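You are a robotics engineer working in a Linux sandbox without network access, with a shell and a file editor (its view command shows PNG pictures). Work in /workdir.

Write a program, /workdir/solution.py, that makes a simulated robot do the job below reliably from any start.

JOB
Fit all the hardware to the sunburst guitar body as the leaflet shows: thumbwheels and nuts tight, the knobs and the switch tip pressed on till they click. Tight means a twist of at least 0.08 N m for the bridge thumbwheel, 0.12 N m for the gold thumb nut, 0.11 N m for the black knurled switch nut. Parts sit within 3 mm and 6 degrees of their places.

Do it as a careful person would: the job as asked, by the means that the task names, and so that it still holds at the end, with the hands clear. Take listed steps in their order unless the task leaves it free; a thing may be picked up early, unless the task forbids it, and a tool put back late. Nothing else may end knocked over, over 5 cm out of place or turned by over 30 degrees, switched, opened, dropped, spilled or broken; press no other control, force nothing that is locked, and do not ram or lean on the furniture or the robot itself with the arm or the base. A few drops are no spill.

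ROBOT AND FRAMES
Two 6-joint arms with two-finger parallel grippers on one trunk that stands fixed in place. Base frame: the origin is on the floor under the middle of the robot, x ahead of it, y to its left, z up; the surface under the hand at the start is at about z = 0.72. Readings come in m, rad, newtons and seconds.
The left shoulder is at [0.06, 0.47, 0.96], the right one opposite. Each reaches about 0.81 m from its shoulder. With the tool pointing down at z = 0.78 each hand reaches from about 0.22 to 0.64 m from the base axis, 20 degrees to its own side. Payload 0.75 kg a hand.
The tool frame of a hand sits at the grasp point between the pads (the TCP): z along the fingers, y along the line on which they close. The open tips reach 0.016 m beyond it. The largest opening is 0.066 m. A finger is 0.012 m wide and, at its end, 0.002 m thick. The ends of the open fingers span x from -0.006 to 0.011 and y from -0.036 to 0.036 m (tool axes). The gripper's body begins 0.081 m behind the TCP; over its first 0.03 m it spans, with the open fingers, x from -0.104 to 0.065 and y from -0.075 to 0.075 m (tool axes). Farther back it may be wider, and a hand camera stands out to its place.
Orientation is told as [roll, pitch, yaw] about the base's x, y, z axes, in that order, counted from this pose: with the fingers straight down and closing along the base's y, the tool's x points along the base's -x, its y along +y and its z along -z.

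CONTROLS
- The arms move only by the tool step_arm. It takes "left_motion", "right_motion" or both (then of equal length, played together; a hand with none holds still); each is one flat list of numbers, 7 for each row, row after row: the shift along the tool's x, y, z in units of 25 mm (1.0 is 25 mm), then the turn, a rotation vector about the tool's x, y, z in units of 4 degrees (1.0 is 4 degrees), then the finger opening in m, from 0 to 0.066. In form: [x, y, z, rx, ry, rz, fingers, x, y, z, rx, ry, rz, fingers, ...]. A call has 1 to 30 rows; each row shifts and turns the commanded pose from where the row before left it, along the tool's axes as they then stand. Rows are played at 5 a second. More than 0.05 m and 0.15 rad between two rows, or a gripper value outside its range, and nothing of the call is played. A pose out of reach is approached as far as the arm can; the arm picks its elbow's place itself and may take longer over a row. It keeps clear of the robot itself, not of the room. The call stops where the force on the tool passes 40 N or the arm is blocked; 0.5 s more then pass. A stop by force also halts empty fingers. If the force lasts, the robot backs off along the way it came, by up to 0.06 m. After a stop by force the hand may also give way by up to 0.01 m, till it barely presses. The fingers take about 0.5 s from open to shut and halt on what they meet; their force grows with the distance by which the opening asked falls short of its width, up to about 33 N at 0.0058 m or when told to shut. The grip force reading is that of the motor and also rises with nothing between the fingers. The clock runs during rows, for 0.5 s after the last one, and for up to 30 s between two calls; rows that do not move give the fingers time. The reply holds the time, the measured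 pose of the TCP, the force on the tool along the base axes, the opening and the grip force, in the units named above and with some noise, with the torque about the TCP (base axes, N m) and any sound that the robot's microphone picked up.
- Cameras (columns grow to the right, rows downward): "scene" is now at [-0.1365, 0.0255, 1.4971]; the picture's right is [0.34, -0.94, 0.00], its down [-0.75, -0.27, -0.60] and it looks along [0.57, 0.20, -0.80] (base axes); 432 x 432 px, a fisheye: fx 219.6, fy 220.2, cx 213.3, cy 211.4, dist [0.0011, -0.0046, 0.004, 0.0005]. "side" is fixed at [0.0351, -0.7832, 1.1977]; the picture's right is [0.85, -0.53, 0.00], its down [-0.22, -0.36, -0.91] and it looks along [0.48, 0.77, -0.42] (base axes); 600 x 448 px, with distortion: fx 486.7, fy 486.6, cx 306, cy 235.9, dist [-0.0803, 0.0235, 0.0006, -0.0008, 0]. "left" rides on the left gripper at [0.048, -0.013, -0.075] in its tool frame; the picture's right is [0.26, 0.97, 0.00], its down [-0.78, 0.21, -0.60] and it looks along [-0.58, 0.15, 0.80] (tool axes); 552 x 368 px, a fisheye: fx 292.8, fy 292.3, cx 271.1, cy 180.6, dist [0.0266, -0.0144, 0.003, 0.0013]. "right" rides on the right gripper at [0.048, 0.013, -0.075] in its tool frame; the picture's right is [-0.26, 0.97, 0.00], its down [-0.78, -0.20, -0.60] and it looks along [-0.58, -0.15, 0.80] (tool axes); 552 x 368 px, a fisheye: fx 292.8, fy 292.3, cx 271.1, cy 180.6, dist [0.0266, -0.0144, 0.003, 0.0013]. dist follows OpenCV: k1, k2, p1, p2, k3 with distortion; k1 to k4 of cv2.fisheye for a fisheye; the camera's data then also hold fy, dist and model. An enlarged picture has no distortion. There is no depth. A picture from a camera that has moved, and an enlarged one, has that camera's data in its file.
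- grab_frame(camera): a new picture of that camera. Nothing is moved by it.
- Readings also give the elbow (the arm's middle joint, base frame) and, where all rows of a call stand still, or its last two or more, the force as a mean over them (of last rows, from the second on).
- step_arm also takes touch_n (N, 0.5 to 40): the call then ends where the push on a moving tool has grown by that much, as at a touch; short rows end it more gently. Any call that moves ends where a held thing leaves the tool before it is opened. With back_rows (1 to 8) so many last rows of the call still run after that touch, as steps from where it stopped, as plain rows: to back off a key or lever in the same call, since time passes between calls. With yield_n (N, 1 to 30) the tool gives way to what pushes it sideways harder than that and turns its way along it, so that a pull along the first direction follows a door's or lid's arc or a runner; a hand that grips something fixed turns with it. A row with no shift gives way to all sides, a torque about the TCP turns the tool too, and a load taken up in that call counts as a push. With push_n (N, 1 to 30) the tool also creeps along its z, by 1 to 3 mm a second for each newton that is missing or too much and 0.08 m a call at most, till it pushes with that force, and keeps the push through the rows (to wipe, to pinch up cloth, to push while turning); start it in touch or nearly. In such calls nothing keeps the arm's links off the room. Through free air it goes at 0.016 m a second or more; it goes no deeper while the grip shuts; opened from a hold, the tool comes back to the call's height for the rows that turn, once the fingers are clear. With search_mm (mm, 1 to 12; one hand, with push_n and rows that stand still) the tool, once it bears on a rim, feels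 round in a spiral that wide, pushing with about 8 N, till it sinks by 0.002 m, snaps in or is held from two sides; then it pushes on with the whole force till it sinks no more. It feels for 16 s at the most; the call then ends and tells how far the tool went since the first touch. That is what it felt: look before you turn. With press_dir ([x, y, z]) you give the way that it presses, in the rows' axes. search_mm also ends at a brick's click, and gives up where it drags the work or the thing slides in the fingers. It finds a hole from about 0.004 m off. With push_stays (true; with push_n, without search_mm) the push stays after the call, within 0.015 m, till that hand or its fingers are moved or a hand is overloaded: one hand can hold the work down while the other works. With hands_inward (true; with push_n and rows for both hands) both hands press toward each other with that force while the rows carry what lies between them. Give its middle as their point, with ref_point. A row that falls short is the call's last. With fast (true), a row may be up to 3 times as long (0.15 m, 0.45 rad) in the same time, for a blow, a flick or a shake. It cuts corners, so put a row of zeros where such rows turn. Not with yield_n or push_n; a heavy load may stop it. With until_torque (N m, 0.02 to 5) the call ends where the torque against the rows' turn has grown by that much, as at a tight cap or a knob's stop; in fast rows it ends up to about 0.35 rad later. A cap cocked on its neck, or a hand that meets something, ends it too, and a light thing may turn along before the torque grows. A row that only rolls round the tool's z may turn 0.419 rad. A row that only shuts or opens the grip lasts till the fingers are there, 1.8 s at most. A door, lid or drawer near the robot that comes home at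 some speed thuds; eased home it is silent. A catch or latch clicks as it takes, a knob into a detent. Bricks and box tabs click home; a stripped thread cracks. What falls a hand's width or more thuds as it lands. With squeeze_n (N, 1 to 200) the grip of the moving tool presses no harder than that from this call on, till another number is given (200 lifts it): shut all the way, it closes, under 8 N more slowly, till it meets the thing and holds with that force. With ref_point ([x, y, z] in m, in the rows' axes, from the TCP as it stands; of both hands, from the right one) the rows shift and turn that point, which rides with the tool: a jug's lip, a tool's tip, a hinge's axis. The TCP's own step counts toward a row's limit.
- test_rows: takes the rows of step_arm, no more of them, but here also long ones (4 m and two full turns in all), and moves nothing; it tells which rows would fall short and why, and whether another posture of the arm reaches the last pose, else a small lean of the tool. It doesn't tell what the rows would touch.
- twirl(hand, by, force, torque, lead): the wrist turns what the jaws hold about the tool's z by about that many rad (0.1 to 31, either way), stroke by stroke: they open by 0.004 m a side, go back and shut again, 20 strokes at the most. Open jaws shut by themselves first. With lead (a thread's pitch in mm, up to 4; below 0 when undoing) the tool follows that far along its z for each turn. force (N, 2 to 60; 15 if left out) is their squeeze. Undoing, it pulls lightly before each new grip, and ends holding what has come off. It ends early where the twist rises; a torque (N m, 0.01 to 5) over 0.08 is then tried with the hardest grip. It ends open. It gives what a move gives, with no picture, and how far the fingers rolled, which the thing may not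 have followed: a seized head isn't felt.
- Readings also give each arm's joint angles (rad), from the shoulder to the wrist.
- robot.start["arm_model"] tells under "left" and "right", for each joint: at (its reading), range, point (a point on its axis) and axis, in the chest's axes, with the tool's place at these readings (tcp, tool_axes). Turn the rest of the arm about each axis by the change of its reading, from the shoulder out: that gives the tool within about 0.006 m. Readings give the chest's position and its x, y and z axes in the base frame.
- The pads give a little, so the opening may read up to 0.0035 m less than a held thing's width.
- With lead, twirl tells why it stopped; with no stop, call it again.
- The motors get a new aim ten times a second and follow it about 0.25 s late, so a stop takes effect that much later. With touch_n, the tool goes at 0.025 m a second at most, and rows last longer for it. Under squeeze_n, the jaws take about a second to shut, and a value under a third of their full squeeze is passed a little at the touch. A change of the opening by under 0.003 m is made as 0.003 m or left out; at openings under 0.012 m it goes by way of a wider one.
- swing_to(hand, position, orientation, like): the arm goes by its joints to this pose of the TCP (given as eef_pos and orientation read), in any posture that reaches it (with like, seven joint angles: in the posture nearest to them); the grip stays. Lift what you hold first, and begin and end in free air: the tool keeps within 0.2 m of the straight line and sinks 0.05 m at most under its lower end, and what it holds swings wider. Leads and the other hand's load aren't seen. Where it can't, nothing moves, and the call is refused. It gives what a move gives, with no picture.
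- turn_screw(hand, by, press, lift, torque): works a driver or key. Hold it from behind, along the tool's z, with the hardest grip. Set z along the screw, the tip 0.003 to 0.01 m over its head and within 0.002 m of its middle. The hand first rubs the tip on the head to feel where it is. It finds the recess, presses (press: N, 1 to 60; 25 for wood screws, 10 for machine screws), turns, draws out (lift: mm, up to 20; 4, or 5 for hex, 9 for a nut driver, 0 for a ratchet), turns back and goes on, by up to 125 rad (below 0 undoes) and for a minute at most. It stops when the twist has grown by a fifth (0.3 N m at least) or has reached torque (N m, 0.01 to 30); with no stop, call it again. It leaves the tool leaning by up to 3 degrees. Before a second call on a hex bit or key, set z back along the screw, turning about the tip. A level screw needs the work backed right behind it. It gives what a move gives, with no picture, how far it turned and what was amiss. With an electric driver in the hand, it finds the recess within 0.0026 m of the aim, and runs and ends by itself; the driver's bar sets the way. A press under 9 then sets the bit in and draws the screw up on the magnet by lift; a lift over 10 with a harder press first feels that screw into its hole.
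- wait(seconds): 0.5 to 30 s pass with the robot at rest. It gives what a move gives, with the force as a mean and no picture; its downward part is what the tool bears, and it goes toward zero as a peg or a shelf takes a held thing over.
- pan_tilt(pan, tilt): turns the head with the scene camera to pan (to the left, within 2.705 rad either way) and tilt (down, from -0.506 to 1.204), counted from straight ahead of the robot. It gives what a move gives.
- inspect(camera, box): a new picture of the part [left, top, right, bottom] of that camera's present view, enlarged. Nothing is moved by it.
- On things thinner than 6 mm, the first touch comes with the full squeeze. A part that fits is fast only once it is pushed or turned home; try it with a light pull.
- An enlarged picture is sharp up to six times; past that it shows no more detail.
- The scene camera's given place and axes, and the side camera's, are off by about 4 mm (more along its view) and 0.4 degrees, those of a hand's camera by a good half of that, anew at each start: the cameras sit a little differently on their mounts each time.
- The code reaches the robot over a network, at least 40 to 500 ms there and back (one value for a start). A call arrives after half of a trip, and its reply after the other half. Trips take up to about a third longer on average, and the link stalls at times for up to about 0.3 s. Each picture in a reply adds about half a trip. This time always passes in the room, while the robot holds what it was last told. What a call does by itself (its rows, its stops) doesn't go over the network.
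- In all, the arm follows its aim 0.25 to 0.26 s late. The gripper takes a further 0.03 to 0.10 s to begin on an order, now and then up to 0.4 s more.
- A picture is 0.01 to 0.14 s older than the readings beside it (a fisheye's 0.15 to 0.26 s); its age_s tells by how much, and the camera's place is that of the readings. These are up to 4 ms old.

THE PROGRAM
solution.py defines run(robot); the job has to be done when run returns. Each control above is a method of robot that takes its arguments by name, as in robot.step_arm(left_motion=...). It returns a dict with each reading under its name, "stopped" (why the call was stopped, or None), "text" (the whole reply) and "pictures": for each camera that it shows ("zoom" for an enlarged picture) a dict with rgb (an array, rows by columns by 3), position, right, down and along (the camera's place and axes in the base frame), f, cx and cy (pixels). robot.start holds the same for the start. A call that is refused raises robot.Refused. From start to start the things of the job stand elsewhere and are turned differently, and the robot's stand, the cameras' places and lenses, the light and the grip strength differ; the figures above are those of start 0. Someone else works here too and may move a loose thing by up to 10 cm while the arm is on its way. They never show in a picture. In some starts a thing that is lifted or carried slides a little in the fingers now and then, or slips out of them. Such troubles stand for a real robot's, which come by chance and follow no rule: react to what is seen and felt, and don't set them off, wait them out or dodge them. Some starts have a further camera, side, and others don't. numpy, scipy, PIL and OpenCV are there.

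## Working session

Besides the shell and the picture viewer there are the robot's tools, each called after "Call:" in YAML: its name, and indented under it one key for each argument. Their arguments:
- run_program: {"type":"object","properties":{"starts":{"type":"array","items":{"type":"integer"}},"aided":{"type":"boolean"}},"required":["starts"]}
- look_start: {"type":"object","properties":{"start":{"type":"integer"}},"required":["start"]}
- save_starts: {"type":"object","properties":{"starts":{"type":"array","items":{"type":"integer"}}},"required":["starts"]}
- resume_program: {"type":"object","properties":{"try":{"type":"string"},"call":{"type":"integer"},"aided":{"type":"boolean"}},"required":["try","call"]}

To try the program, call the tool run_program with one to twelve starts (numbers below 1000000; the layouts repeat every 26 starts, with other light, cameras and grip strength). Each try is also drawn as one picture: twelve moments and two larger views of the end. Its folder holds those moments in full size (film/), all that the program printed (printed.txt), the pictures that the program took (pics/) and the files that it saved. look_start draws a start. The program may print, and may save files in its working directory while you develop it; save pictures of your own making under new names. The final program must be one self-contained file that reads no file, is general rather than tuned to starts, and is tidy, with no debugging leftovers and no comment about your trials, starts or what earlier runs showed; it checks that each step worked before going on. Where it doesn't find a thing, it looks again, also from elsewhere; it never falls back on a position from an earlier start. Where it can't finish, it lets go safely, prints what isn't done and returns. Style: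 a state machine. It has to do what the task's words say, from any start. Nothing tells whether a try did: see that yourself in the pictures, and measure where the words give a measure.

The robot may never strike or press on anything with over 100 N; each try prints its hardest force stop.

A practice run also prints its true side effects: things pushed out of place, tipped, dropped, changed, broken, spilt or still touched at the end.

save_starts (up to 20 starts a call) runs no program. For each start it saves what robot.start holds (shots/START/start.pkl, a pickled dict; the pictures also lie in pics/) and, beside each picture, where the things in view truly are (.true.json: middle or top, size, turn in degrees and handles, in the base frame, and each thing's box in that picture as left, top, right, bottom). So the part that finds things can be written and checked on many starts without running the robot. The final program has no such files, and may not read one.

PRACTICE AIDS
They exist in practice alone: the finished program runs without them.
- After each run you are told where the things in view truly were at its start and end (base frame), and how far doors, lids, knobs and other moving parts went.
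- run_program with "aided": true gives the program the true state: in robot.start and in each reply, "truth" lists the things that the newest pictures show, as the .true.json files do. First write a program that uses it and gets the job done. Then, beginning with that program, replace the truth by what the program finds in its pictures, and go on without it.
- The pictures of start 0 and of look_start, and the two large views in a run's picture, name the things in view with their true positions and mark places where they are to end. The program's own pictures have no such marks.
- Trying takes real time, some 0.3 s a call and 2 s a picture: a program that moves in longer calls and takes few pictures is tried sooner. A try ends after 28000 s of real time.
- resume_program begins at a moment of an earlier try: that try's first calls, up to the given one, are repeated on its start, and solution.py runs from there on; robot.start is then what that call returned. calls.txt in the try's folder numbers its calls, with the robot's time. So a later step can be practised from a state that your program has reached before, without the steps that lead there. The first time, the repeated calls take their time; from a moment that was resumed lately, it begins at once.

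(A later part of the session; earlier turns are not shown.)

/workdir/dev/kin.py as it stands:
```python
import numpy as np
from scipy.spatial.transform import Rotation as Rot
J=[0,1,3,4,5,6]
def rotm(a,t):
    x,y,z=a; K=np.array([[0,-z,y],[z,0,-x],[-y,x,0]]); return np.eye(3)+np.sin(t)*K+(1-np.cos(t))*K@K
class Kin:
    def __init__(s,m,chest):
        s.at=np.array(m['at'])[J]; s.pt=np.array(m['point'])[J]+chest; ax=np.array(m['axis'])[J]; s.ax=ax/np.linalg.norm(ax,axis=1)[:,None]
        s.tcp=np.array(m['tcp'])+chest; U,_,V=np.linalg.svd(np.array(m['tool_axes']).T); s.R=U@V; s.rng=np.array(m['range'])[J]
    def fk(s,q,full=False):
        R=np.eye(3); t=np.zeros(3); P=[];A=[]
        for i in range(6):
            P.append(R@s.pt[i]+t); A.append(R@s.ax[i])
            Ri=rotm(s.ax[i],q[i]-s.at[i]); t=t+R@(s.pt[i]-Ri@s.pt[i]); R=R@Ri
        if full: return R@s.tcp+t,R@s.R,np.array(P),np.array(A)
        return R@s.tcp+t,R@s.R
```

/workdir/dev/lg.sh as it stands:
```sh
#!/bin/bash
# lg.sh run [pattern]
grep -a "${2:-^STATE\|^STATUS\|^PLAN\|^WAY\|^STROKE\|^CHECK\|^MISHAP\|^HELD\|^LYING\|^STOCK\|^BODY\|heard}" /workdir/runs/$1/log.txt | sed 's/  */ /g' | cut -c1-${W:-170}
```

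```bash
cd /workdir; grep -a -n "" runs/019_start61/log.txt | grep -a -v "picture\|update" | sed 's/  */ /g' | awk -F: '$1>=0' | sed -n '/STATE REGRIP thumbwheel tries 3/,/STATE RECOVER thumbwheel tries 8/p' | cut -c1-200 | head -90
```

```text
249:STATE REGRIP thumbwheel tries 3 real 721 cpu 35.9 pic 54
250:PLAN thumbwheel left from body [ 36.8 103.3 5.4] lean 1.29 cost 7.82 9.64 tilt 34 exact True skew 0 gap 26.1 arc 78
251:L t 272 rows 17 miss [-0. -0.3 2.7 2.5 -3.6 -1.6] F [ 10.9 -10.3 -3. ] Mz 0.04 gap 26.6 grip 0.1 
252:L t 273 rows 2 miss [ 0.9 0.3 4.5 -4.4 -4.5 -0.6] F [ 0.3 -1.1 2.2] Mz 0.11 gap 26.6 grip 0.1 
256:L t 276 rows 7 miss [ 0.4 0.4 -3.6 2.3 3.7 0.1] F [-3.9 4.7 1.6] Mz 0.00 gap 26.6 grip 0.1 
261:grasp miss [0.1 0.1 4.3]
262:L t 278 rows 2 miss [ 0.1 0.9 -1.5 3.1 1.9 1.7] F [ 2.5 -3.3 1.3] Mz 0.10 gap 26.6 grip 0 
266:grasp miss [-0.1 1.1 -1.3]
267:L t 280 rows 2 miss [ 0.3 -0.4 -0.8 -0.9 -1.6 -5.9] F [ 5.5 -5.1 -4.1] Mz -0.07 gap 26.6 grip 0 
271:grasp miss [-0.3 -0.4 -1.6]
272:L t 283 rows 2 miss [ 2.1 -2.1 10. -5.8 -9.8 2.7] F [-3.6 4.3 -1.4] Mz -0.12 gap 26.6 grip 0.1 
276:grasp miss [ 2.5 -2.1 10.6]
277:MISHAP REGRIP the fingers do not get round the part
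278:STATE RECOVER thumbwheel tries 4 real 756 cpu 36.7 pic 59
279:L t 285 rows 1 touch [-0.5 -0.2 -2.5 -1.9 1.5 0.1] F [ 9.3 -8.9 -2. ] Mz 0.09 gap 34.6 grip 0.1 
280:L t 287 rows 6 miss [ -2.1 1.2 -10. 1.7 6.3 1.6] F [ 4.1 -4.7 -3.5] Mz -0.11 gap 34.6 grip 0 
281:STATE CHECK thumbwheel tries 4 real 761 cpu 36.7 pic 59
287:CHECK thumbwheel seen True q 0.749 xyz [-0.9 -0. 5.2] axis [0.6 0.2] yaw 6.02 fastened False
288:STATE REGRIP thumbwheel tries 5 real 766 cpu 36.9 pic 61
289:PLAN thumbwheel left from body [ 36.2 102. 5.2] lean 0.581 cost 7.8 9.64 tilt 34 exact True skew 0 gap 26.1 arc 78
290:L t 290 rows 2 miss [-1.1 -1.1 0.6 -1.3 4.2 -6.5] F [ 5.3 -5. -3. ] Mz -0.09 gap 26.6 grip 0.1 
293:L t 293 rows 6 miss [-0.5 0.6 1.3 4.4 4.8 -1.4] F [-3.5 4.1 2. ] Mz 0.11 gap 26.6 grip 0.1 
297:grasp miss [-0.8 -0. 9.5]
298:L t 295 rows 3 miss [ 0.3 -1.1 3.3 -3. -3.3 -2.8] F [ 0. -0.9 2.4] Mz 0.12 gap 26.6 grip 0.1 
302:grasp miss [ 0.3 -1. 3.6]
303:L t 297 rows 2 miss [-0.4 1.9 -4.3 2.5 -1.5 8.2] F [ 2.1 -2.7 1.7] Mz 0.08 gap 26.6 grip 0 
307:grasp miss [-0.8 1.8 -4.4]
308:L t 299 rows 2 miss [ 1.6 -2.8 7.3 -6.9 -3.5 -3.8] F [-1.2 0.6 -1.8] Mz -0.10 gap 26.6 grip 0.1 
312:grasp miss [ 1.8 -2.3 7.2]
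313:MISHAP REGRIP the fingers do not get round the part
314:STATE RECOVER thumbwheel tries 6 real 793 cpu 37.5 pic 66
315:L t 301 rows 1 touch [ 1.1 -0.6 3.7 -2.7 -3.4 1.2] F [-5.1 4.7 -0.7] Mz -0.08 gap 34.6 grip 0.1 
316:L t 304 rows 6 miss [ -1.1 1.6 -11. 8.2 13. -1.8] F [ 1.6 -1.8 -3.5] Mz -0.09 gap 34.6 grip 0 
317:STATE CHECK thumbwheel tries 6 real 797 cpu 37.5 pic 66
323:CHECK thumbwheel seen True q 0.718 xyz [-1. -0.1 5.3] axis [0.6 0.1] yaw 6.02 fastened False
324:STATE REGRIP thumbwheel tries 7 real 802 cpu 37.8 pic 68
325:PLAN thumbwheel left from body [ 36.1 101.9 5.3] lean 0.594 cost 7.8 9.64 tilt 34 exact True skew 0 gap 26.1 arc 78
326:L t 306 rows 2 miss [ 0.3 1. 0.9 3.2 -1.6 3.4] F [ 11.6 -12. -1.5] Mz 0.09 gap 26.6 grip 0.1 
330:L t 309 rows 6 miss [ 0.4 -0.5 4. -2.4 -3.1 1.4] F [-3.6 3.3 2.4] Mz 0.05 gap 26.6 grip 0 
334:grasp miss [ 0.3 -0.9 12.6]
335:L t 312 rows 5 miss [ 0.4 -0.9 2.2 -7.6 -9.4 0.7] F [ 1.6 -1. 1.8] Mz 0.09 gap 26.6 grip 0 
339:grasp miss [ 0.2 -0.9 2.3]
340:L t 314 rows 2 miss [-0.7 -0.3 -2.3 4.3 5.3 -3.6] F [-8. 9.1 1.9] Mz -0.07 gap 26.6 grip 0.1 
344:grasp miss [-1. -0.4 -2.3]
345:L t 316 rows 2 miss [ 1.3 -0.5 2. -1.1 0.1 -0.5] F [ 8.2 -9. -2.5] Mz 0.07 gap 26.6 grip 0 
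349:grasp miss [ 1.4 -0.3 1.8]
350:L t 319 rows 2 touch [-0.3 0.2 -1.4 -1.8 -2.7 -1.1] F [10.3 -9.8 0.4] Mz 0.14 gap 16.6 grip 31 
351:STATE SCREW thumbwheel tries 7 real 835 cpu 38.4 pic 73
352:L t 322 rows 10 touch [-1.8 -2.2 1.1 -2.6 -8.4 -4.4] F [-6.2 2.7 0.4] Mz 0.08 gap 16.6 grip 31.3 {'until_torque': 0.11} 
353:L t 323 rows 1 touch [-0.2 1.5 0.4 -4.2 -1.9 2. ] F [-7.1 3.6 1.4] Mz 0.11 gap 26.6 grip 0.1 
354:L t 326 rows 11 miss [-0.4 -0.1 -1.1 4.7 2.4 0.6] F [-7.8 9.1 1.4] Mz -0.12 gap 26.6 grip 0.1 {'fast': False} 
355:STROKE turned 78.2 stiff False z 4.66 [-1. -0.1] idle 1.56 q 0.74
356:L t 327 rows 1 miss [-1.1 1.4 -2.3 3.2 2.7 0.2] F [ 10.7 -10.8 -4. ] Mz 0.07 gap 26.6 grip 0.1 
357:L t 329 rows 2 touch [-0.2 -0.6 0.8 -2.3 -0.4 0.3] F [ 11.7 -10.5 -0.3] Mz 0.10 gap 17.3 grip 31.1 
358:L t 332 rows 10 touch [-1.9 0.1 -1.4 -4.6 -4.5 0.9] F [-10.2 4.6 0. ] Mz 0.06 gap 16.6 grip 30.5 {'until_torque': 0.11} 
359:L t 334 rows 1 touch [ 0.5 0.3 2.3 -9.7 -6.6 -3.7] F [-10.6 5.5 1.5] Mz 0.07 gap 26.6 grip 0.1 
360:L t 337 rows 11 miss [ 0.2 0.8 1.4 -6. -2.2 -4.6] F [-7.9 9.5 1. ] Mz -0.11 gap 26.6 grip 0.2 {'fast': False} 
366:STROKE turned 77.9 stiff False z 4.22 [-0.4 0.1] idle 0 q 1.06
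367:L t 340 rows 2 miss [ 0.8 -0.2 1.4 0.8 -1.4 7.3] F [-8. 8.4 2.4] Mz -0.09 gap 26.6 grip 0.1 
368:L t 341 rows 2 touch [ 0.4 -0.3 0.5 1.1 -0.2 5.3] F [-8.1 8.2 2.4] Mz -0.10 gap 17.3 grip 30.7 
369:L t 345 rows 10 touch [ 0.4 -2. 2.2 -6.2 -10.6 -5.1] F [-5.3 2. 1.2] Mz 0.03 gap 16.6 grip 30.5 {'until_torque': 0.11} 
370:L t 346 rows 1 touch [ 0.5 -1.6 1.8 -4. -7. 0.1] F [ 1.5 -0.7 0.9] Mz 0.06 gap 26.6 grip 0.1 
371:L t 349 rows 11 miss [-0.3 -1.8 -1.1 2.6 1. -0.4] F [-7.3 7.8 2.2] Mz -0.09 gap 26.6 grip 0 {'fast': False} 
372:STROKE turned 78.3 stiff False z 4.05 [-0.4 0.1] idle 1.57 q 1.06
373:L t 350 rows 1 miss [ 0.7 1. -3.7 2.9 -0.4 0.4] F [ 7.4 -7.4 -3.2] Mz -0.03 gap 26.6 grip 0.1 
374:L t 352 rows 2 touch [-0.4 0. 1.1 -1.4 -0.3 1.9] F [ 12.7 -12.9 -0.9] Mz 0.11 gap 17.3 grip 31.1 
375:L t 355 rows 10 touch [-3.1 0.8 -2.3 0.6 2.7 -7.3] F [-8.8 4.7 0.3] Mz 0.06 gap 16.6 grip 31 {'until_torque': 0.11} 
376:L t 356 rows 1 touch [-1.2 -0.4 2.2 -5.8 0.1 -5.7] F [-8.4 3.4 1.1] Mz 0.06 gap 26.6 grip 0.1 
377:L t 359 rows 11 miss [-0.9 0.3 4.2 -3.3 1.6 -1.9] F [-7.7 8.2 2.3] Mz -0.09 gap 26.6 grip 0 {'fast': False} 
383:STROKE turned 78.4 stiff True z 3.74 [-0.2 0.1] idle 0 q 1.04
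384:L t 363 rows 4 miss [-0.2 1.6 -2.3 2.6 4.7 6.2] F [-1.4 2.5 0.7] Mz 0.01 gap 26.6 grip 0 
385:L t 364 rows 2 touch [-0.4 -1.8 -0. -2.6 -2.5 1.7] F [ 1.1 -1.7 2.6] Mz 0.09 gap 16.9 grip 30.6 
386:MISHAP SCREW row 1 steps farther than a row can; nothing moved
387:STATE RECOVER thumbwheel tries 8 real 973 cpu 39.1 pic 77
```

```bash
cd /workdir; grep -a -n "" runs/019_start61/log.txt | grep -a -v "picture" | sed 's/  */ /g' | sed -n '/STROKE turned 3.8 stiff/,/STATE PLAN thumbwheel tries 10/p' | cut -c1-220 | head -50
```

```text
496:STROKE turned 3.8 stiff True z 2.26 [-0.1 0. ] idle 0 q 1
497:L t 484 rows 1 miss [-1.4 -0.2 -2.2 0. -0. -0.8] F [ 9.8 -10.4 -3.7] Mz 0.08 gap 26.6 grip 0 
498:L t 486 rows 2 touch [-0.2 -0.1 0.1 -1.5 -0.4 0.9] F [ 11.2 -11.3 0.6] Mz 0.14 gap 16.6 grip 30.9 
499:L t 488 rows 6 touch [-0.3 0.3 -0.9 -1.2 9.1 12.6] F [-3.5 2.1 -0.1] Mz 0.16 gap 16.9 grip 30.8 {'until_torque': 0.11} 
500:L t 490 rows 1 touch [ 0.3 0.7 -1. -1.3 5.8 -1. ] F [ 1. -0.4 0.8] Mz -0.05 gap 26.6 grip 0 
501:L t 492 rows 7 miss [ 0.6 -0. 1.5 -0.3 3. -3.6] F [-8.4 7.5 1.4] Mz -0.11 gap 26.6 grip 0.1 {'fast': False} 
502:STROKE turned 47.3 stiff False z 2.16 [-0.1 0. ] idle 1.02 q 1
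503:L t 493 rows 1 miss [ 1.6 0.2 1.5 -3.4 -3. 5.3] F [ 0.2 -1.1 2.3] Mz 0.08 gap 26.6 grip 0 
504:L t 495 rows 2 touch [-0.4 0.6 -1.1 4.5 -4.3 0.8] F [ 2.3 -2.5 5.2] Mz 0.13 gap 16.6 grip 31.3 
505:L t 499 rows 11 touch [ -2.3 -7.8 7.3 -18.8 -13.7 -7.7] F [-7.8 1.4 4.8] Mz 0.04 gap 1.1 grip 30.9 {'until_torque': 0.11} 
506:MISHAP SCREW the part has left the fingers
507:STATE RECOVER thumbwheel tries 10 real 1441 cpu 41.6 pic 93
508:L t 500 rows 1 touch [-1.2 -0.3 -1.1 -4.6 3.7 -4.7] F [-2. 0.8 0.9] Mz -0.03 gap 24.1 grip 0 
509:L t 502 rows 6 miss [-0.6 0.2 -4.4 2.6 3.6 1.3] F [ 5.8 -2.8 -3.5] Mz 0.06 gap 24.1 grip 0 
510:STATE CHECK thumbwheel tries 10 real 1450 cpu 41.6 pic 93
512: update 94 doubt 8.77 fit 0.22/562 body 0.37/447 by [-1.5 2.3 1.1] [-0.1 0.5 0.3]
513: update 94 doubt 4.64 body 0.37/476 by [0.7 1.4 0.1] [-0.2 0.4 0.3]
515: update 95 doubt 4.28 fit 0.25/363 body 0.41/230 by [ 0.5 0.3 -0.2] [-0. 0. -0.1]
516: update 95 doubt 2.99 body 0.44/230 by [ 0. 0.1 -0.1] [-0. 0. -0.]
517: update 95 doubt 13.2 part 0.43/796 by [-3.8 1.5 0.4] [-2. 0.1 0.3]
518: update 95 doubt 28.8 part 0.52/828 by [-4.3 2.5 1.2] [-2.1 -0.8 0.1]
519: update 95 doubt 65.8 part 0.57/833 by [-4.8 3.9 2.5] [-0.7 -0.7 0. ]
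520:CHECK thumbwheel seen True q 0.392 xyz [-4.8 3.8 4.9] axis [-0.6 0.8] yaw 0.000475 fastened False
521:STATE PLAN thumbwheel tries 10 real 1455 cpu 42 pic 95
```

```bash
cd /workdir; cat dev/lag.py; head -c 1500 runs/019_start61/calls.txt; ls runs/019_start61 | head; sed -n 100,104p runs/019_start61/calls.txt | cut -c1-600
```

```text
import pickle,sys
from kin import *
from base0 import rpy2R
np.set_printoptions(precision=1,suppress=True,linewidth=200,sign=' ',floatmode='fixed')
def jerr(k,l,h):
    r=l['r']; q=np.array(r[h+'_joint angles'])[J]; p,R,P,A=k.fk(q,True); Jm=np.vstack([np.cross(A,p-P).T,A.T])
    e=np.r_[l['cmd'][0]-r[h+'_eef_pos'],Rot.from_matrix(l['cmd'][1]@rpy2R(r[h+'_orientation']).T).as_rotvec()]
    return q,np.linalg.solve(Jm,e),e
d=pickle.load(open('../runs/010_start0/data.pkl','rb')); k=Kin(d['start']['arm_model']['left'],np.array([0,0,.96])); q0=None
for l in d['log']:
    q,dq,e=jerr(k,l,'left'); q0=q if q0 is None else q0
    print(l['tag'],'%.1f'%l['r']['clock'],'dq',np.round((q-q0)*1000).astype(int),'lag',np.round(dq*1000).astype(int),'err',-e[:3]*1000,np.array(l['r']['left_contact_force'])); q0=q
for s in (0,1,2,10):
  d=pickle.load(open(f'../runs/008_start{s}/data.pkl','rb'))
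  for h in ('left','right'):
    k=Kin(d['start']['arm_model'][h],np.array([0,0,.96])); X=[jerr(k,l,h) for l in d['log'] if l['hand']==h]
    q=np.array([x[0] for x in X]); L=np.array([x[1] for x in X])[1:]*1000; D=np.diff(q,axis=0)
    print(s,h,' | '.join('%5.1f(%.1f) %5.1f(%.1f)'%(np.median(L[D[:,j]>0,j]),np.std(L[D[:,j]>0,j]),np.median(L[D[:,j]<0,j]),np.std(L[D[:,j]<0,j])) for j in range(6)))
1 5.2 s step_arm
2 9.1 s step_arm
3 10.8 s pan_tilt
4 11.2 s grab_frame
5 12.3 s inspect
6 17.7 s step_arm
7 18.1 s grab_frame
8 18.9 s inspect
9 23.0 s step_arm
10 23.4 s grab_frame
11 28.4 s step_arm
12 28.9 s grab_frame
13 33.1 s step_arm
14 33.5 s grab_frame
15 40.7 s step_arm
16 43.0 s step_arm
17 43.4 s grab_frame
18 49.4 s step_arm
19 50.7 s step_arm
20 55.6 s step_arm
21 56.0 s grab_frame
22 56.8 s inspect
23 60.8 s step_arm
24 61.2 s grab_frame
25 66.2 s step_arm
26 66.8 s grab_frame
27 71.0 s step_arm
28 71.5 s grab_frame
29 78.7 s step_arm
30 81.2 s step_arm
31 81.7 s grab_frame
32 87.3 s step_arm
33 88.7 s step_arm
34 89.1 s grab_frame
35 89.8 s inspect
36 91.8 s step_arm
37 93.2 s step_arm
38 93.6 s grab_frame
39 94.2 s inspect
40 96.4 s step_arm
41 97.8 s step_arm
42 98.3 s grab_frame
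43 99.0 s inspect
44 101.5 s step_arm
45 102.8 s step_arm
46 103.3 s grab_frame
47 103.9 s inspect
48 107.3 s step_arm
49 108.6 s step_arm
50 112.7 s step_arm
51 114.1 s step_arm
52 114.6 s grab_frame
53 115.2 s inspect
54 117.2 s step_arm
55 118.5 s step_arm
56 118.9 s grab_frame
57 119.7 s inspect
58 122.1 s step_arm
59 123.4 s step_arm
60 123.8 s grab_frame
61 124.5 s inspect
62 126.5 s step_arm
63 127.9 s step_arm
64 128.4 s grab_frame
65 129.1 s inspect
66 162.0 s step_arm
67 163.4 s step_arm
68 168.2 s step_arm
69 170.4 s step_arm
70 170.8 s grab_frame
71 171.5 s inspect
72 174.1 s step_arm
73 174.6 s inspect
74 176.3 s step_arm
75 176.8 s inspect
76 178.5 s step_arm
77 178.9calls.txt
film
film.png
log.txt
o
pics
printed.txt
solution.py
v
100 226.0 s step_arm
101 226.5 s inspect
102 230.6 s step_arm
103 232.0 s step_arm
104 232.5 s grab_frame
```

```bash
cd /workdir; cat runs/019_start33/printed.txt | cut -c1-200 | head -20; W=130 dev/lg.sh 019_start33 | sed -n '/STATE NEXT tailpiece/,$p' | grep -v "^STOCK" | head -100
```

```text
tailpiece: stopped in row 9 (right hand): the held thing left the tool; the commanded pose is now the measured one
tailpiece: stopped in row 6 (right hand): the held thing left the tool; the commanded pose is now the measured one
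Fitted: tailpiece
thumb nut: the part does not find its seat
thumb nut: row 1 steps farther than a row can; nothing moved
Fitted: thumb nut
thumb nut: stopped in row 2 (right hand): the force on the tool passed its limit at 40 N (the readings are from after the stop); the commanded pose is now the measured one
thumb nut: stopped in row 3 (right hand): the force on the tool passed its limit at 46 N (the readings are from after the stop); the commanded pose is now the measured one
thumb nut: stopped in row 3 (right hand): the force on the tool passed its limit at 46 N (the readings are from after the stop); the commanded pose is now the measured one
thumb nut: row 1 steps farther than a row can; nothing moved
time up
STATE NEXT tailpiece tries 8 real 842 cpu 41 pic 76
STATE PLAN thumb nut tries 0 real 842 cpu 41 pic 76
PLAN thumb nut right from board [ 54.2 -432.5 0. ] lean 0.973 cost 0.0955 6.13 tilt 0 exact True skew 0 gap 27.8 arc 0
STATE PICK thumb nut tries 1 real 843 cpu 41.9 pic 76
LYING thumb nut board True 0.979 [ 0. -0.1 0.5 -16.2 -3.2 0.2]
STATE CARRY thumb nut tries 1 real 890 cpu 42.7 pic 81
STATUS xyz [ 12.9 -589.5 -18.1] axis [0.7 0.8] yaw -31.7 q 0.794
HELD 14.1 [-0.3 -0.1 -1. 6.8 -3.6 -0. ] 0.794
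WAY body 0.000401 6.03 [-100. 10. 0.]
STATE PLAN thumb nut tries 1 real 935 cpu 43.1 pic 84
PLAN thumb nut left from body [-100. 10. 0.] lean 0 cost 3.12e-05 3.03 tilt 0 exact True skew 0 gap 27.8 arc 0
STATE PICK thumb nut tries 2 real 936 cpu 43.7 pic 84
LYING thumb nut body True 0.854 [ 0.3 -1.1 1.2 -3.5 -8.8 -0.3]
STATE CARRY thumb nut tries 2 real 980 cpu 44.2 pic 88
STATUS xyz [ -58.4 -140.5 27.5] axis [0.4 0.3] yaw -59.5 q 0.737
HELD 14.9 [-1.6 0.1 -1.1 11.2 3.6 -0. ] 0.737
WAY goal 3.04 0 [-41.1 149.2 22.1]
STATE INSERT thumb nut tries 2 real 983 cpu 44.4 pic 89
STATUS xyz [ 0.2 1.4 43.1] axis [-0.2 0.1] yaw -84.2 q 0.639
STATUS xyz [ 0.7 0.2 28. ] axis [-0.1 -0. ] yaw -84 q 0.666
STATUS xyz [-0.9 -1.8 25.2] axis [-0.2 0. ] yaw -83.9 q 0.635
STATUS xyz [-1.3 -0.1 22.3] axis [-0.3 -0.1] yaw -84.2 q 0.586
STATUS xyz [-1.8 0.2 23.8] axis [ 0.3 -0.1] yaw -83.9 q 0.646
STATUS xyz [-1.9 -0.1 22.3] axis [ 0.3 -0.2] yaw -84.2 q 0.649
STATUS xyz [-1.9 -0.1 23. ] axis [ 0.4 -0.2] yaw -84 q 0.666
STATUS xyz [-1.7 -0. 22.1] axis [ 0.1 -0.2] yaw -84.4 q 0.656
STATUS xyz [-1.9 -0.1 23.3] axis [ 0.3 -0.3] yaw -84.3 q 0.672
STATUS xyz [-1.7 -0.1 22. ] axis [-0. 0.] yaw -84 q 0.655
STATUS xyz [-1.7 0. 22.4] axis [-0.2 -0.1] yaw -83.9 q 0.654
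STATUS xyz [-1.7 -0.5 24. ] axis [0.2 0. ] yaw -84.2 q 0.664
STATUS xyz [ 6.7 0.3 30.2] axis [-0.6 0.5] yaw -83.5 q 0.67
STATUS xyz [ 0.9 0.4 23.4] axis [-0.4 0.3] yaw -84 q 0.648
MISHAP INSERT the part does not find its seat
STATE RECOVER thumb nut tries 3 real 1165 cpu 45.7 pic 104
STATE CARRY thumb nut tries 3 real 1180 cpu 45.9 pic 106
STATUS xyz [ 1.3 0.5 50. ] axis [-0.2 0.2] yaw -84.6 q 0.677
HELD 14.9 [-1. -0.1 0. 8.8 5.7 0. ] 0.677
WAY goal 3.04 0 [-41.1 149.2 22.1]
STATE INSERT thumb nut tries 3 real 1183 cpu 46.1 pic 107
STATUS xyz [ 0.4 -0.1 45.9] axis [0.1 0.3] yaw -83.6 q 0.667
STATUS xyz [ 0. 1.1 29.2] axis [ 0.2 -0.3] yaw -84.1 q 0.68
STATUS xyz [ 1.2 -0. 24.7] axis [-0.3 0.2] yaw -84 q 0.666
STATUS xyz [ 0.3 0.6 22.4] axis [0.1 0.1] yaw -84.1 q 0.621
STATE RELEASE thumb nut tries 3 real 1277 cpu 46.6 pic 112
STATE CHECK thumb nut tries 3 real 1285 cpu 46.6 pic 112
CHECK thumb nut seen True q 0.795 xyz [ 0.2 -0.2 21.3] axis [ 0.5 -0.1] yaw -84.1 fastened False
STATE REGRIP thumb nut tries 4 real 1291 cpu 46.8 pic 114
PLAN thumb nut left from body [-40.9 149. 21.3] lean 0.462 cost 3.03 3.03 tilt 0 exact True skew 0 gap 23.8 arc 282
STATE SCREW thumb nut tries 4 real 1328 cpu 47.8 pic 117
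STROKE turned 282 stiff False z 19.81 [-0.3 -0.2] idle 0 q 0.712
STROKE turned 282 stiff False z 18.92 [-0.2 0.1] idle 0 q 0.666
STROKE turned 282 stiff False z 18.17 [-0.2 -0.1] idle 0 q 0.698
STROKE turned 282 stiff False z 17.27 [-0.2 -0.1] idle 0 q 0.688
STROKE turned 282 stiff False z 16.20 [-0.3 0.2] idle 0 q 0.694
STROKE turned 282 stiff False z 15.67 [-0.3 0.2] idle 0 q 0.655
MISHAP SCREW row 1 steps farther than a row can; nothing moved
STATE RECOVER thumb nut tries 5 real 1710 cpu 49.4 pic 129
STATE CHECK thumb nut tries 5 real 1717 cpu 49.4 pic 129
CHECK thumb nut seen True q 0.785 xyz [-0.2 -0.1 16.5] axis [ 0.2 -0.2] yaw 9.82e-05 fastened False
STATE REGRIP thumb nut tries 6 real 1721 cpu 49.6 pic 131
PLAN thumb nut left from body [-41.3 149.1 16.5] lean 0.281 cost 3.44 3.03 tilt 0 exact True skew 0 gap 23.8 arc 282
STATE SCREW thumb nut tries 6 real 1745 cpu 50.4 pic 135
STROKE turned 282 stiff False z 14.59 [-0.4 0.6] idle 0 q 0.705
STROKE turned 25.9 stiff True z 14.78 [-0.4 0.5] idle 0.652 q 0.702
STROKE turned 26.7 stiff True z 14.90 [-0.4 0.3] idle 1.32 q 0.685
STROKE turned 31.3 stiff True z 15.09 [-0.4 0.1] idle 2.06 q 0.676
STATE CHECK thumb nut tries 6 real 1893 cpu 51.2 pic 143
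CHECK thumb nut seen True q 0.794 xyz [-0.5 -0.1 15.6] axis [ 0.6 -0.2] yaw -0.000255 fastened True
STATE NEXT thumb nut tries 6 real 1897 cpu 51.3 pic 145
STATE PLAN thumb nut tries 0 real 1897 cpu 51.3 pic 145
PLAN thumb nut right from board [-184.7 -363.6 -9.1] lean 0.759 cost 1.56 8.34 tilt 20 exact True skew 0 gap 22.8 arc 0
STATE PICK thumb nut tries 1 real 1898 cpu 52 pic 145
LYING thumb nut board True 0.779 [-0. 0.9 0.6 7.7 0.4 0.1]
MISHAP PICK stopped in row 2 (right hand): the force on the tool passed its limit at 40 N (the readings are from after the stop); 
STATE RECOVER thumb nut tries 2 real 1936 cpu 52.5 pic 149
STATE SEARCH thumb nut tries 3 real 1946 cpu 52.5 pic 149
STATE PLAN thumb nut tries 3 real 1967 cpu 53.4 pic 153
PLAN thumb nut right from board [-184.8 -363.1 -9.1] lean 0.297 cost 0.194 6.41 tilt 10 exact True skew 0 gap 27.8 arc 0
STATE PICK thumb nut tries 4 real 1968 cpu 54.1 pic 153
LYING thumb nut board True 0.815 [-0. 0.1 0.8 3.7 -0.7 0.1]
MISHAP PICK stopped in row 3 (right hand): the force on the tool passed its limit at 46 N (the readings are from after the stop); 
STATE RECOVER thumb nut tries 5 real 1993 cpu 54.4 pic 156
STATE SEARCH thumb nut tries 6 real 1999 cpu 54.4 pic 156
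STATE PLAN thumb nut tries 6 real 2021 cpu 55.3 pic 160
PLAN thumb nut right from board [-184.9 -363.1 -9.1] lean 0.547 cost 0.238 6.47 tilt 10 exact True skew 0 gap 27.8 arc 0
STATE PICK thumb nut tries 7 real 2021 cpu 55.9 pic 160
LYING thumb nut board True 0.852 [0.1 0.1 0.5 3.2 0.7 0. ]
MISHAP PICK stopped in row 3 (right hand): the force on the tool passed its limit at 46 N (the readings are from after the stop); 
STATE RECOVER thumb nut tries 8 real 2046 cpu 56.2 pic 163
STATE SEARCH thumb nut tries 9 real 2053 cpu 56.2 pic 163
STATE PLAN thumb nut tries 9 real 2076 cpu 57.1 pic 167
PLAN thumb nut right from board [-184.9 -363.1 -9.1] lean 0.676 cost 0.258 6.49 tilt 10 exact True skew 0 gap 27.8 arc 0
STATE PICK thumb nut tries 10 real 2077 cpu 57.8 pic 167
LYING thumb nut board True 0.827 [ 0.2 -0.1 0.5 8.8 -5. 0. ]
STATE CARRY thumb nut tries 10 real 2134 cpu 58.6 pic 173
STATUS xyz [-140.5 -517.9 -23.5] axis [-0. 0.6] yaw -0.245 q 0.828
HELD 14.1 [ 1.4 -0.1 -0.3 1.6 -1.3 0.3] 0.828
WAY body 0.208 6.03 [-100. 10. 0.]
STATE PLAN thumb nut tries 10 real 2180 cpu 59 pic 176
PLAN thumb nut left from body [-100. 10. 0.] lean 0 cost 4.68e-05 3.03 tilt 0 exact True skew 0 gap 27.8 arc 0
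```

```bash
cd /workdir; grep -a -v "picture\|update" runs/019_start33/log.txt | sed 's/  */ /g' | sed -n '/STATE PICK thumb nut tries 1 real 1898/,/STATE CARRY thumb nut tries 10/p' | grep -a "^R\|^L\|grasp\|PLAN t" | cut -c1-170 | head -50; echo; grep -a -v "picture\|update" runs/019_start33/log.txt | sed 's/  */ /g' | sed -n '/STATE INSERT thumb nut tries 2 real 983/,/MISHAP INSERT/p' | cut -c1-130 | head -40
```

```text
L t 686 rows 23 miss [ 1.5 2.7 -4. -26.7 -11.9 1.6] F [4.4 2.3 0.1] Mz 0.01 gap 24.2 grip 0 
L t 687 rows 2 miss [ 0.4 -0.6 0. 2.3 3.2 -5.8] F [4.8 2.8 1.3] Mz -0.03 gap 24.2 grip 0 
R t 691 rows 13 miss [ -0.1 -1.8 -0. -10.1 -3.8 0.7] F [ 0.4 -0.4 3. ] Mz 0.04 gap 23.1 grip 0.1 
R t 693 rows 7 miss [-0.2 -0.6 -0.2 -1.2 10.5 -2.5] F [-2.6 -0.7 2.3] Mz 0.02 gap 23.1 grip 0.2 
LYING thumb nut board True 0.779 [-0. 0.9 0.6 7.7 0.4 0.1]
R t 696 rows 6 miss [ 3. -0.2 1.1 3.9 -12.1 5.3] F [-0.3 -0.4 2.6] Mz 0.07 gap 23.1 grip 0.1 
grasp miss [ 3. -0.2 9.2]
R t 699 rows 3 miss [ 2.3 0.3 3.4 6.6 -9.8 8.6] F [-3.7 -3.6 30.2] Mz 0.09 gap 22.4 grip 0 
grasp miss [2. 0.3 3.5]
R t 701 rows 2 miss [ 1. 0.4 2.9 5.7 -3.2 8.6] F [-0.6 -0.4 1.7] Mz -0.02 gap 23.1 grip 0.1 stopped in row 2 (right hand): the force on the tool passed its limit at 40 N 
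R t 702 rows 1 touch [-0. -0.9 0.1 -0.7 2.1 1.3] F [-1.3 -1.8 0.7] Mz 0.02 gap 30.8 grip 0.1 
R t 704 rows 6 miss [-2.8 -0.9 -1.1 -1.3 1.7 -0.2] F [ 3.4 1.1 -4.4] Mz -0.04 gap 31.1 grip 0.2 
R t 707 rows 11 miss [ 0.8 0.3 -0.2 -2.6 4.7 -0.5] F [ 0.5 0.6 -3.8] Mz 0.04 gap 66 grip 0.1 
R t 708 rows 2 miss [ 0.1 -0.9 0. 2.8 0.4 0.5] F [0.1 0.3 2.9] Mz 0.07 gap 66 grip 0.1 
R t 714 rows 17 miss [ 0.9 -1.6 -0.8 -2.5 -6.9 -0.4] F [3. 1.9 0.6] Mz -0.03 gap 66 grip 0 
R t 715 rows 2 miss [-0.3 -0. -0.1 -3.8 -5.7 4.3] F [ 1.5 -0.3 2.6] Mz 0.02 gap 66 grip 0.1 
STATE PLAN thumb nut tries 3 real 1967 cpu 53.4 pic 153
PLAN thumb nut right from board [-184.8 -363.1 -9.1] lean 0.297 cost 0.194 6.41 tilt 10 exact True skew 0 gap 27.8 arc 0
R t 721 rows 13 miss [-0.2 1.5 0.5 5.2 3.1 3.3] F [ 0.1 -0.1 2.6] Mz 0.05 gap 28.1 grip 0 
R t 723 rows 7 miss [-1.2 0.1 0.7 -1.4 4.1 -9.9] F [0.9 0.6 3.3] Mz 0.02 gap 28.1 grip 0 
LYING thumb nut board True 0.815 [-0. 0.1 0.8 3.7 -0.7 0.1]
R t 727 rows 6 miss [ 4.1 1.3 0. 4.9 -8. 6.9] F [-2.1 -1.1 3.6] Mz 0.01 gap 28.1 grip 0 
grasp miss [4. 1.4 7.7]
R t 729 rows 3 miss [ 5. 1.5 6.9 13.7 -15.2 6.2] F [-1.2 -0.2 6.7] Mz -0.02 gap 28.1 grip 0.4 stopped in row 3 (right hand): the force on the tool passed its limit at 46 
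R t 731 rows 1 touch [-0.9 -0.7 0.2 -4.9 4.3 0.7] F [-0.9 -0.6 -0.9] Mz -0.04 gap 36 grip 0 
R t 733 rows 6 miss [-3.6 -0.8 1.4 -3.5 7.6 -0. ] F [ 0.5 0.5 -3.4] Mz 0.03 gap 36 grip 0.1 
R t 736 rows 11 miss [ 0. -0.1 -2. 6. -4.4 4.3] F [ 0.4 0.5 -3.8] Mz 0.01 gap 66 grip 0 
R t 738 rows 2 miss [ 0.5 -1.2 1.2 -2.3 0.9 -4.6] F [ 0.4 -0.5 1.4] Mz 0.00 gap 66 grip 0.1 
R t 743 rows 17 miss [ 0.8 -1.6 0.4 -6.2 -5.9 -8.9] F [ 4.2 2.5 -0.3] Mz 0.01 gap 66 grip 0 
R t 744 rows 2 miss [ 0.9 0.5 -0.5 -0.6 3.1 4.9] F [0.3 0. 1.7] Mz 0.01 gap 66 grip 0.1 
STATE PLAN thumb nut tries 6 real 2021 cpu 55.3 pic 160
PLAN thumb nut right from board [-184.9 -363.1 -9.1] lean 0.547 cost 0.238 6.47 tilt 10 exact True skew 0 gap 27.8 arc 0
R t 750 rows 12 miss [-2.3 1.9 2.2 3.3 6.6 4.4] F [-0.6 0.1 2.2] Mz 0.05 gap 28.1 grip 0.1 
R t 752 rows 7 miss [-0.1 -0.4 0.4 3.6 0.1 3.2] F [-0.1 -0.2 3. ] Mz 0.04 gap 28.1 grip 0 
LYING thumb nut board True 0.852 [0.1 0.1 0.5 3.2 0.7 0. ]
R t 756 rows 6 miss [ 4.1 1.2 -0.4 1.1 -4.9 -0.7] F [-3.1 0.7 2.8] Mz 0.03 gap 28.1 grip 0.1 
grasp miss [4. 1.3 7.6]
R t 758 rows 3 miss [ 4.4 1.2 7.2 0.6 -16.3 -5.8] F [-0.2 1. 6.1] Mz -0.06 gap 27.9 grip 0.1 stopped in row 3 (right hand): the force on the tool passed its limit at 46 N
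R t 760 rows 1 touch [-0.8 -0.2 0.2 -2.4 3.8 -0.7] F [ 0.6 0. -1.1] Mz 0.00 gap 36 grip 0 
R t 762 rows 6 miss [-2.7 -1.9 0.7 -0.9 4.6 5.4] F [ 0.1 0.5 -4.2] Mz 0.05 gap 36 grip 0 
R t 765 rows 12 miss [ 0. 1. -0.7 1.5 2.4 3.6] F [ 1.4 -0.4 -3.6] Mz 0.06 gap 66 grip 0 
R t 767 rows 2 miss [-1.2 -0.1 -0.1 1.1 -0.8 -7.3] F [-0.3 -0.6 2.1] Mz -0.05 gap 66 grip 0 
R t 772 rows 17 miss [ 0.6 -1.3 1.1 -0.8 -7.3 -3.7] F [ 3.3 2.7 -0.4] Mz -0.03 gap 66 grip 0.2 
R t 774 rows 2 miss [ 0.1 0.9 -0.9 -2.6 1.8 -1.1] F [0.2 0.6 2.5] Mz 0.01 gap 66 grip 0.2 
STATE PLAN thumb nut tries 9 real 2076 cpu 57.1 pic 167
PLAN thumb nut right from board [-184.9 -363.1 -9.1] lean 0.676 cost 0.258 6.49 tilt 10 exact True skew 0 gap 27.8 arc 0
R t 780 rows 13 miss [-0.3 0.8 1.4 1.9 7. -0.9] F [0.5 0. 1.5] Mz -0.04 gap 28.1 grip 0.1 
R t 782 rows 7 miss [ 0.5 -0.1 -1.4 2.5 -2.9 -2.7] F [0.5 1.2 3. ] Mz 0.03 gap 28.1 grip 0 
LYING thumb nut board True 0.827 [ 0.2 -0.1 0.5 8.8 -5. 0. ]
R t 785 rows 6 miss [-1.1 -0.3 1.7 -2.1 6.5 5.8] F [-1.1 0.2 1.8] Mz -0.04 gap 28.1 grip 0.1 

STATE INSERT thumb nut tries 2 real 983 cpu 44.4 pic 89
L t 417 rows 27 miss [ -0.2 -0.4 2.9 -13.6 4.3 -2.5] F [ 5.4 -4.9 -1.9] Mz -0.04 gap 14.9 grip 30.9 
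L t 418 rows 2 miss [ 0.3 0.7 1.2 0.3 -4.8 -0.3] F [ 0.5 -0.8 2.1] Mz 0.04 gap 14.9 grip 30.6 
STATUS xyz [ 0.2 1.4 43.1] axis [-0.2 0.1] yaw -84.2 q 0.639
L t 421 rows 5 miss [ 0.6 0.3 -1.1 0.5 -0.9 -0.2] F [-0.1 0.5 1.2] Mz 0.03 gap 14.9 grip 30.7 
STATUS xyz [ 0.7 0.2 28. ] axis [-0.1 -0. ] yaw -84 q 0.666
L t 424 rows 3 miss [-1. -1.7 0.5 0.3 -3.3 1.1] F [ 0.9 -1. 2.2] Mz 0.05 gap 14.9 grip 30.7 
STATUS xyz [-0.9 -1.8 25.2] axis [-0.2 0. ] yaw -83.9 q 0.635
L t 426 rows 7 touch [-1.2 -1.2 1.2 1.2 0.9 -3.5] F [-1.7 1.2 7.6] Mz -0.01 gap 14.9 grip 30.8 
STATUS xyz [-1.3 -0.1 22.3] axis [-0.3 -0.1] yaw -84.2 q 0.586
L t 429 rows 3 miss [-1.8 0.3 -0.7 1.3 6.8 1. ] F [-3.2 3. -2. ] Mz -0.04 gap 14.9 grip 30.9 
STATUS xyz [-1.8 0.2 23.8] axis [ 0.3 -0.1] yaw -83.9 q 0.646
L t 431 rows 6 touch [-1.8 -0.1 1.2 3.1 7.4 -2.9] F [-10.5 10.1 8.2] Mz 0.01 gap 14.9 grip 30.8 
STATUS xyz [-1.9 -0.1 22.3] axis [ 0.3 -0.2] yaw -84.2 q 0.649
L t 434 rows 3 miss [-1.8 -0.1 -1.6 3.5 7.6 -0.8] F [-2.2 0.3 -3.5] Mz -0.06 gap 14.9 grip 31.5 
STATUS xyz [-1.9 -0.1 23. ] axis [ 0.4 -0.2] yaw -84 q 0.666
L t 436 rows 5 touch [-1.7 -0. 1. 3.5 1.9 -6.9] F [-3.9 0.6 7.9] Mz 0.02 gap 14.9 grip 31.4 
STATUS xyz [-1.7 -0. 22.1] axis [ 0.1 -0.2] yaw -84.4 q 0.656
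L t 438 rows 3 miss [-1.8 -0.2 -1.3 5.1 5.3 -5.9] F [-2.7 1. -3.3] Mz 0.00 gap 14.9 grip 30.7 
STATUS xyz [-1.9 -0.1 23.3] axis [ 0.3 -0.3] yaw -84.3 q 0.672
L t 441 rows 5 touch [-1.8 -0. 0.9 0. -1.5 -0.8] F [-3. -1.1 8.8] Mz -0.01 gap 14.9 grip 30.8 
STATUS xyz [-1.7 -0.1 22. ] axis [-0. 0.] yaw -84 q 0.655
L t 443 rows 3 miss [-1.8 0.1 -2.2 1.9 -2.3 1.1] F [-1.6 -0.3 -3.7] Mz -0.04 gap 14.9 grip 31.1 
STATUS xyz [-1.7 0. 22.4] axis [-0.2 -0.1] yaw -83.9 q 0.654
L t 445 rows 3 touch [-1.6 -0.4 2.9 0. 4.4 -2.7] F [-11.3 9.5 1.1] Mz -0.06 gap 14.9 grip 30.8 
STATUS xyz [-1.7 -0.5 24. ] axis [0.2 0. ] yaw -84.2 q 0.664
L t 447 rows 3 miss [ 6.5 0.4 5.6 -9.5 -9. 9.4] F [ 3.5 -4.3 -2.7] Mz 0.04 gap 14.9 grip 31.1 
STATUS xyz [ 6.7 0.3 30.2] axis [-0.6 0.5] yaw -83.5 q 0.67
L t 451 rows 11 touch [ 0.7 0.5 2.4 -4.8 -6.1 0.3] F [-3.8 3.4 5.5] Mz -0.04 gap 14.9 grip 30.9 
STATUS xyz [ 0.9 0.4 23.4] axis [-0.4 0.3] yaw -84 q 0.648
MISHAP INSERT the part does not find its seat
```

```bash
cd /workdir; for s in 27 28 29 30 32 35 36 38 39 56; do echo "== $s"; cut -c1-110 runs/019_start$s/printed.txt | uniq -c | sed 's/^ *//' | paste -sd'|' | cut -c1-900; done; for s in 28 29 30 38 61; do echo == $s; grep -a "^STROKE\|^CHECK" runs/019_start$s/log.txt | awk '/^STROKE/{printf "%d%s@%s ", $3, ($5=="True"?"S":""), $7} /^CHECK/{print "| " $2, $3}' | cut -c1-700; done
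```

```text
== 27
1 copper coil: dev drop|1 Not done: copper coil, coil cover, cream pickup|1 coil cover: dev drop|1 Fitted: coil cover|1 cream pickup: dev drop|1 Fitted: cream pickup|1 All the hardware is fitted.
== 28
1 Fitted: washer|1 Fitted: switch nut|1 switch tip: the body is not seen|4 switch tip: the part does not find its seat|1 Fitted: switch tip|1 All the hardware is fitted.
== 29
1 Fitted: washer|1 Fitted: switch nut|2 switch tip: the part does not find its seat|1 switch tip: the part is not seen in the fingers|1 time up
== 30
1 Fitted: tailpiece|1 Fitted: thumb nut|1 thumb nut: the fingers do not get round the part|1 Fitted: thumb nut|1 All the hardware is fitted.
== 32
1 Fitted: washer|1 switch nut: stopped in row 6 (right hand): the held thing left the tool; the commanded pose is now the measure|1 Not done: switch nut, switch tip|1 switch tip: the fingers do not get round the part|1 Not done: switch tip|1 All the hardware is fitted.
== 35
10 switch tip: the part does not find its seat|1 time up
== 36
1 amber knob: dev drop|1 Fitted: amber knob|1 black knob: dev drop|1 Fitted: black knob|1 jack: dev drop|1 Fitted: jack|1 All the hardware is fitted.
== 38
2 Fitted: thumbwheel|1 Fitted: bridge|1 All the hardware is fitted.
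== 39
1 washer: stopped in row 7 (right hand): the held thing left the tool; the commanded pose is now the measured on|1 Fitted: washer|2 switch tip: the part does not find its seat|1 Fitted: switch tip|2 Fitted: amber knob|1 All the hardware is fitted.
== 56
1 Not done: black pickup, copper coil, cream pickup, pickup ring, pickup ring, coil cover|1 Fitted: copper coil|1 Fitted: cream pickup|2 Fitted: pickup ring|1 Fitted: coil cover|1 All the hardware is fitted.
== 28
| washer seen
| switch nut
288@7.09 288@6.22 288@5.60 287@4.95 288@4.16 288@3.38 170S@2.87 47@2.74 3S@2.79 46@2.66 11S@2.97 13S@2.83 16S@2.86 | switch nut
| switch tip
== 29
| washer seen
| switch nut
66@7.72 66@7.54 66@7.33 66@7.14 66S@6.93 48@6.79 66S@6.59 48S@6.46 48S@6.32 48S@6.19 48S@6.05 48S@5.92 48S@5.78 48S@5.65 48S@5.51 48@5.38 66S@5.19 48S@5.09 48S@4.92 48S@4.79 48S@4.28 49S@4.13 48S@4.43 49S@1.86 48S@4.16 48S@1.94 48S@3.85 48S@3.70 48S@3.49 48S@3.50 48S@3.26 48S@3.14 48S@2.87 48S@2.90 48S@2.57 48@2.43 66S@2.22 48S@2.36 | switch nut
== 30
| tailpiece seen
| thumb nut
84@20.88 83@20.69 84@20.45 84S@20.36 48@20.23 84S@20.08 48@19.95 84S@19.73 48@19.59 84S@19.22 48@19.09 84S@18.91 48@18.78 84@18.54 84@17.93 84S@17.81 48@17.67 84S@17.12 48@16.99 84@16.75 84S@16.41 48@16.28 84@16.04 84S@16.56 48@16.43 84@16.19 84@15.71 80S@15.33 26S@15.69 12S@15.81 | thumb nut
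| thumb nut
| thumb nut
144@21.22 144@20.76 144@20.08 144@19.87 144@19.63 144@19.12 144@19.15 144@18.49 144@17.76 144@17.41 144@17.12 143@16.41 144@16.28 144@15.45 105S@15.52 13S@15.58 9S@15.38 | thumb nut
== 38
| thumbwheel seen
114@4.67 114@4.18 114@3.94 114@3.63 114@3.39 114S@3.20 47@3.10 114S@2.82 47@2.72 71S@2.39 15S@2.29 14S@2.30 | thumbwheel seen
| thumbwheel seen
| thumbwheel seen
282@4.98 282@4.47 274S@3.93 3S@4.05 3S@3.82 | thumbwheel seen
| bridge seen
== 61
| thumbwheel seen
| thumbwheel seen
| thumbwheel seen
78@4.66 77@4.22 78@4.05 78S@3.74 | thumbwheel seen
84@3.63 84@3.29 84@3.12 84@2.97 83@2.79 84@2.66 83@2.49 84@2.31 3S@2.26 47@2.16 | thumbwheel seen
| thumbwheel seen
192@4.56 192@4.20 192@3.67 192@3.16 180S@2.96 6S@2.99 7S@2.74 | thumbwheel seen
```

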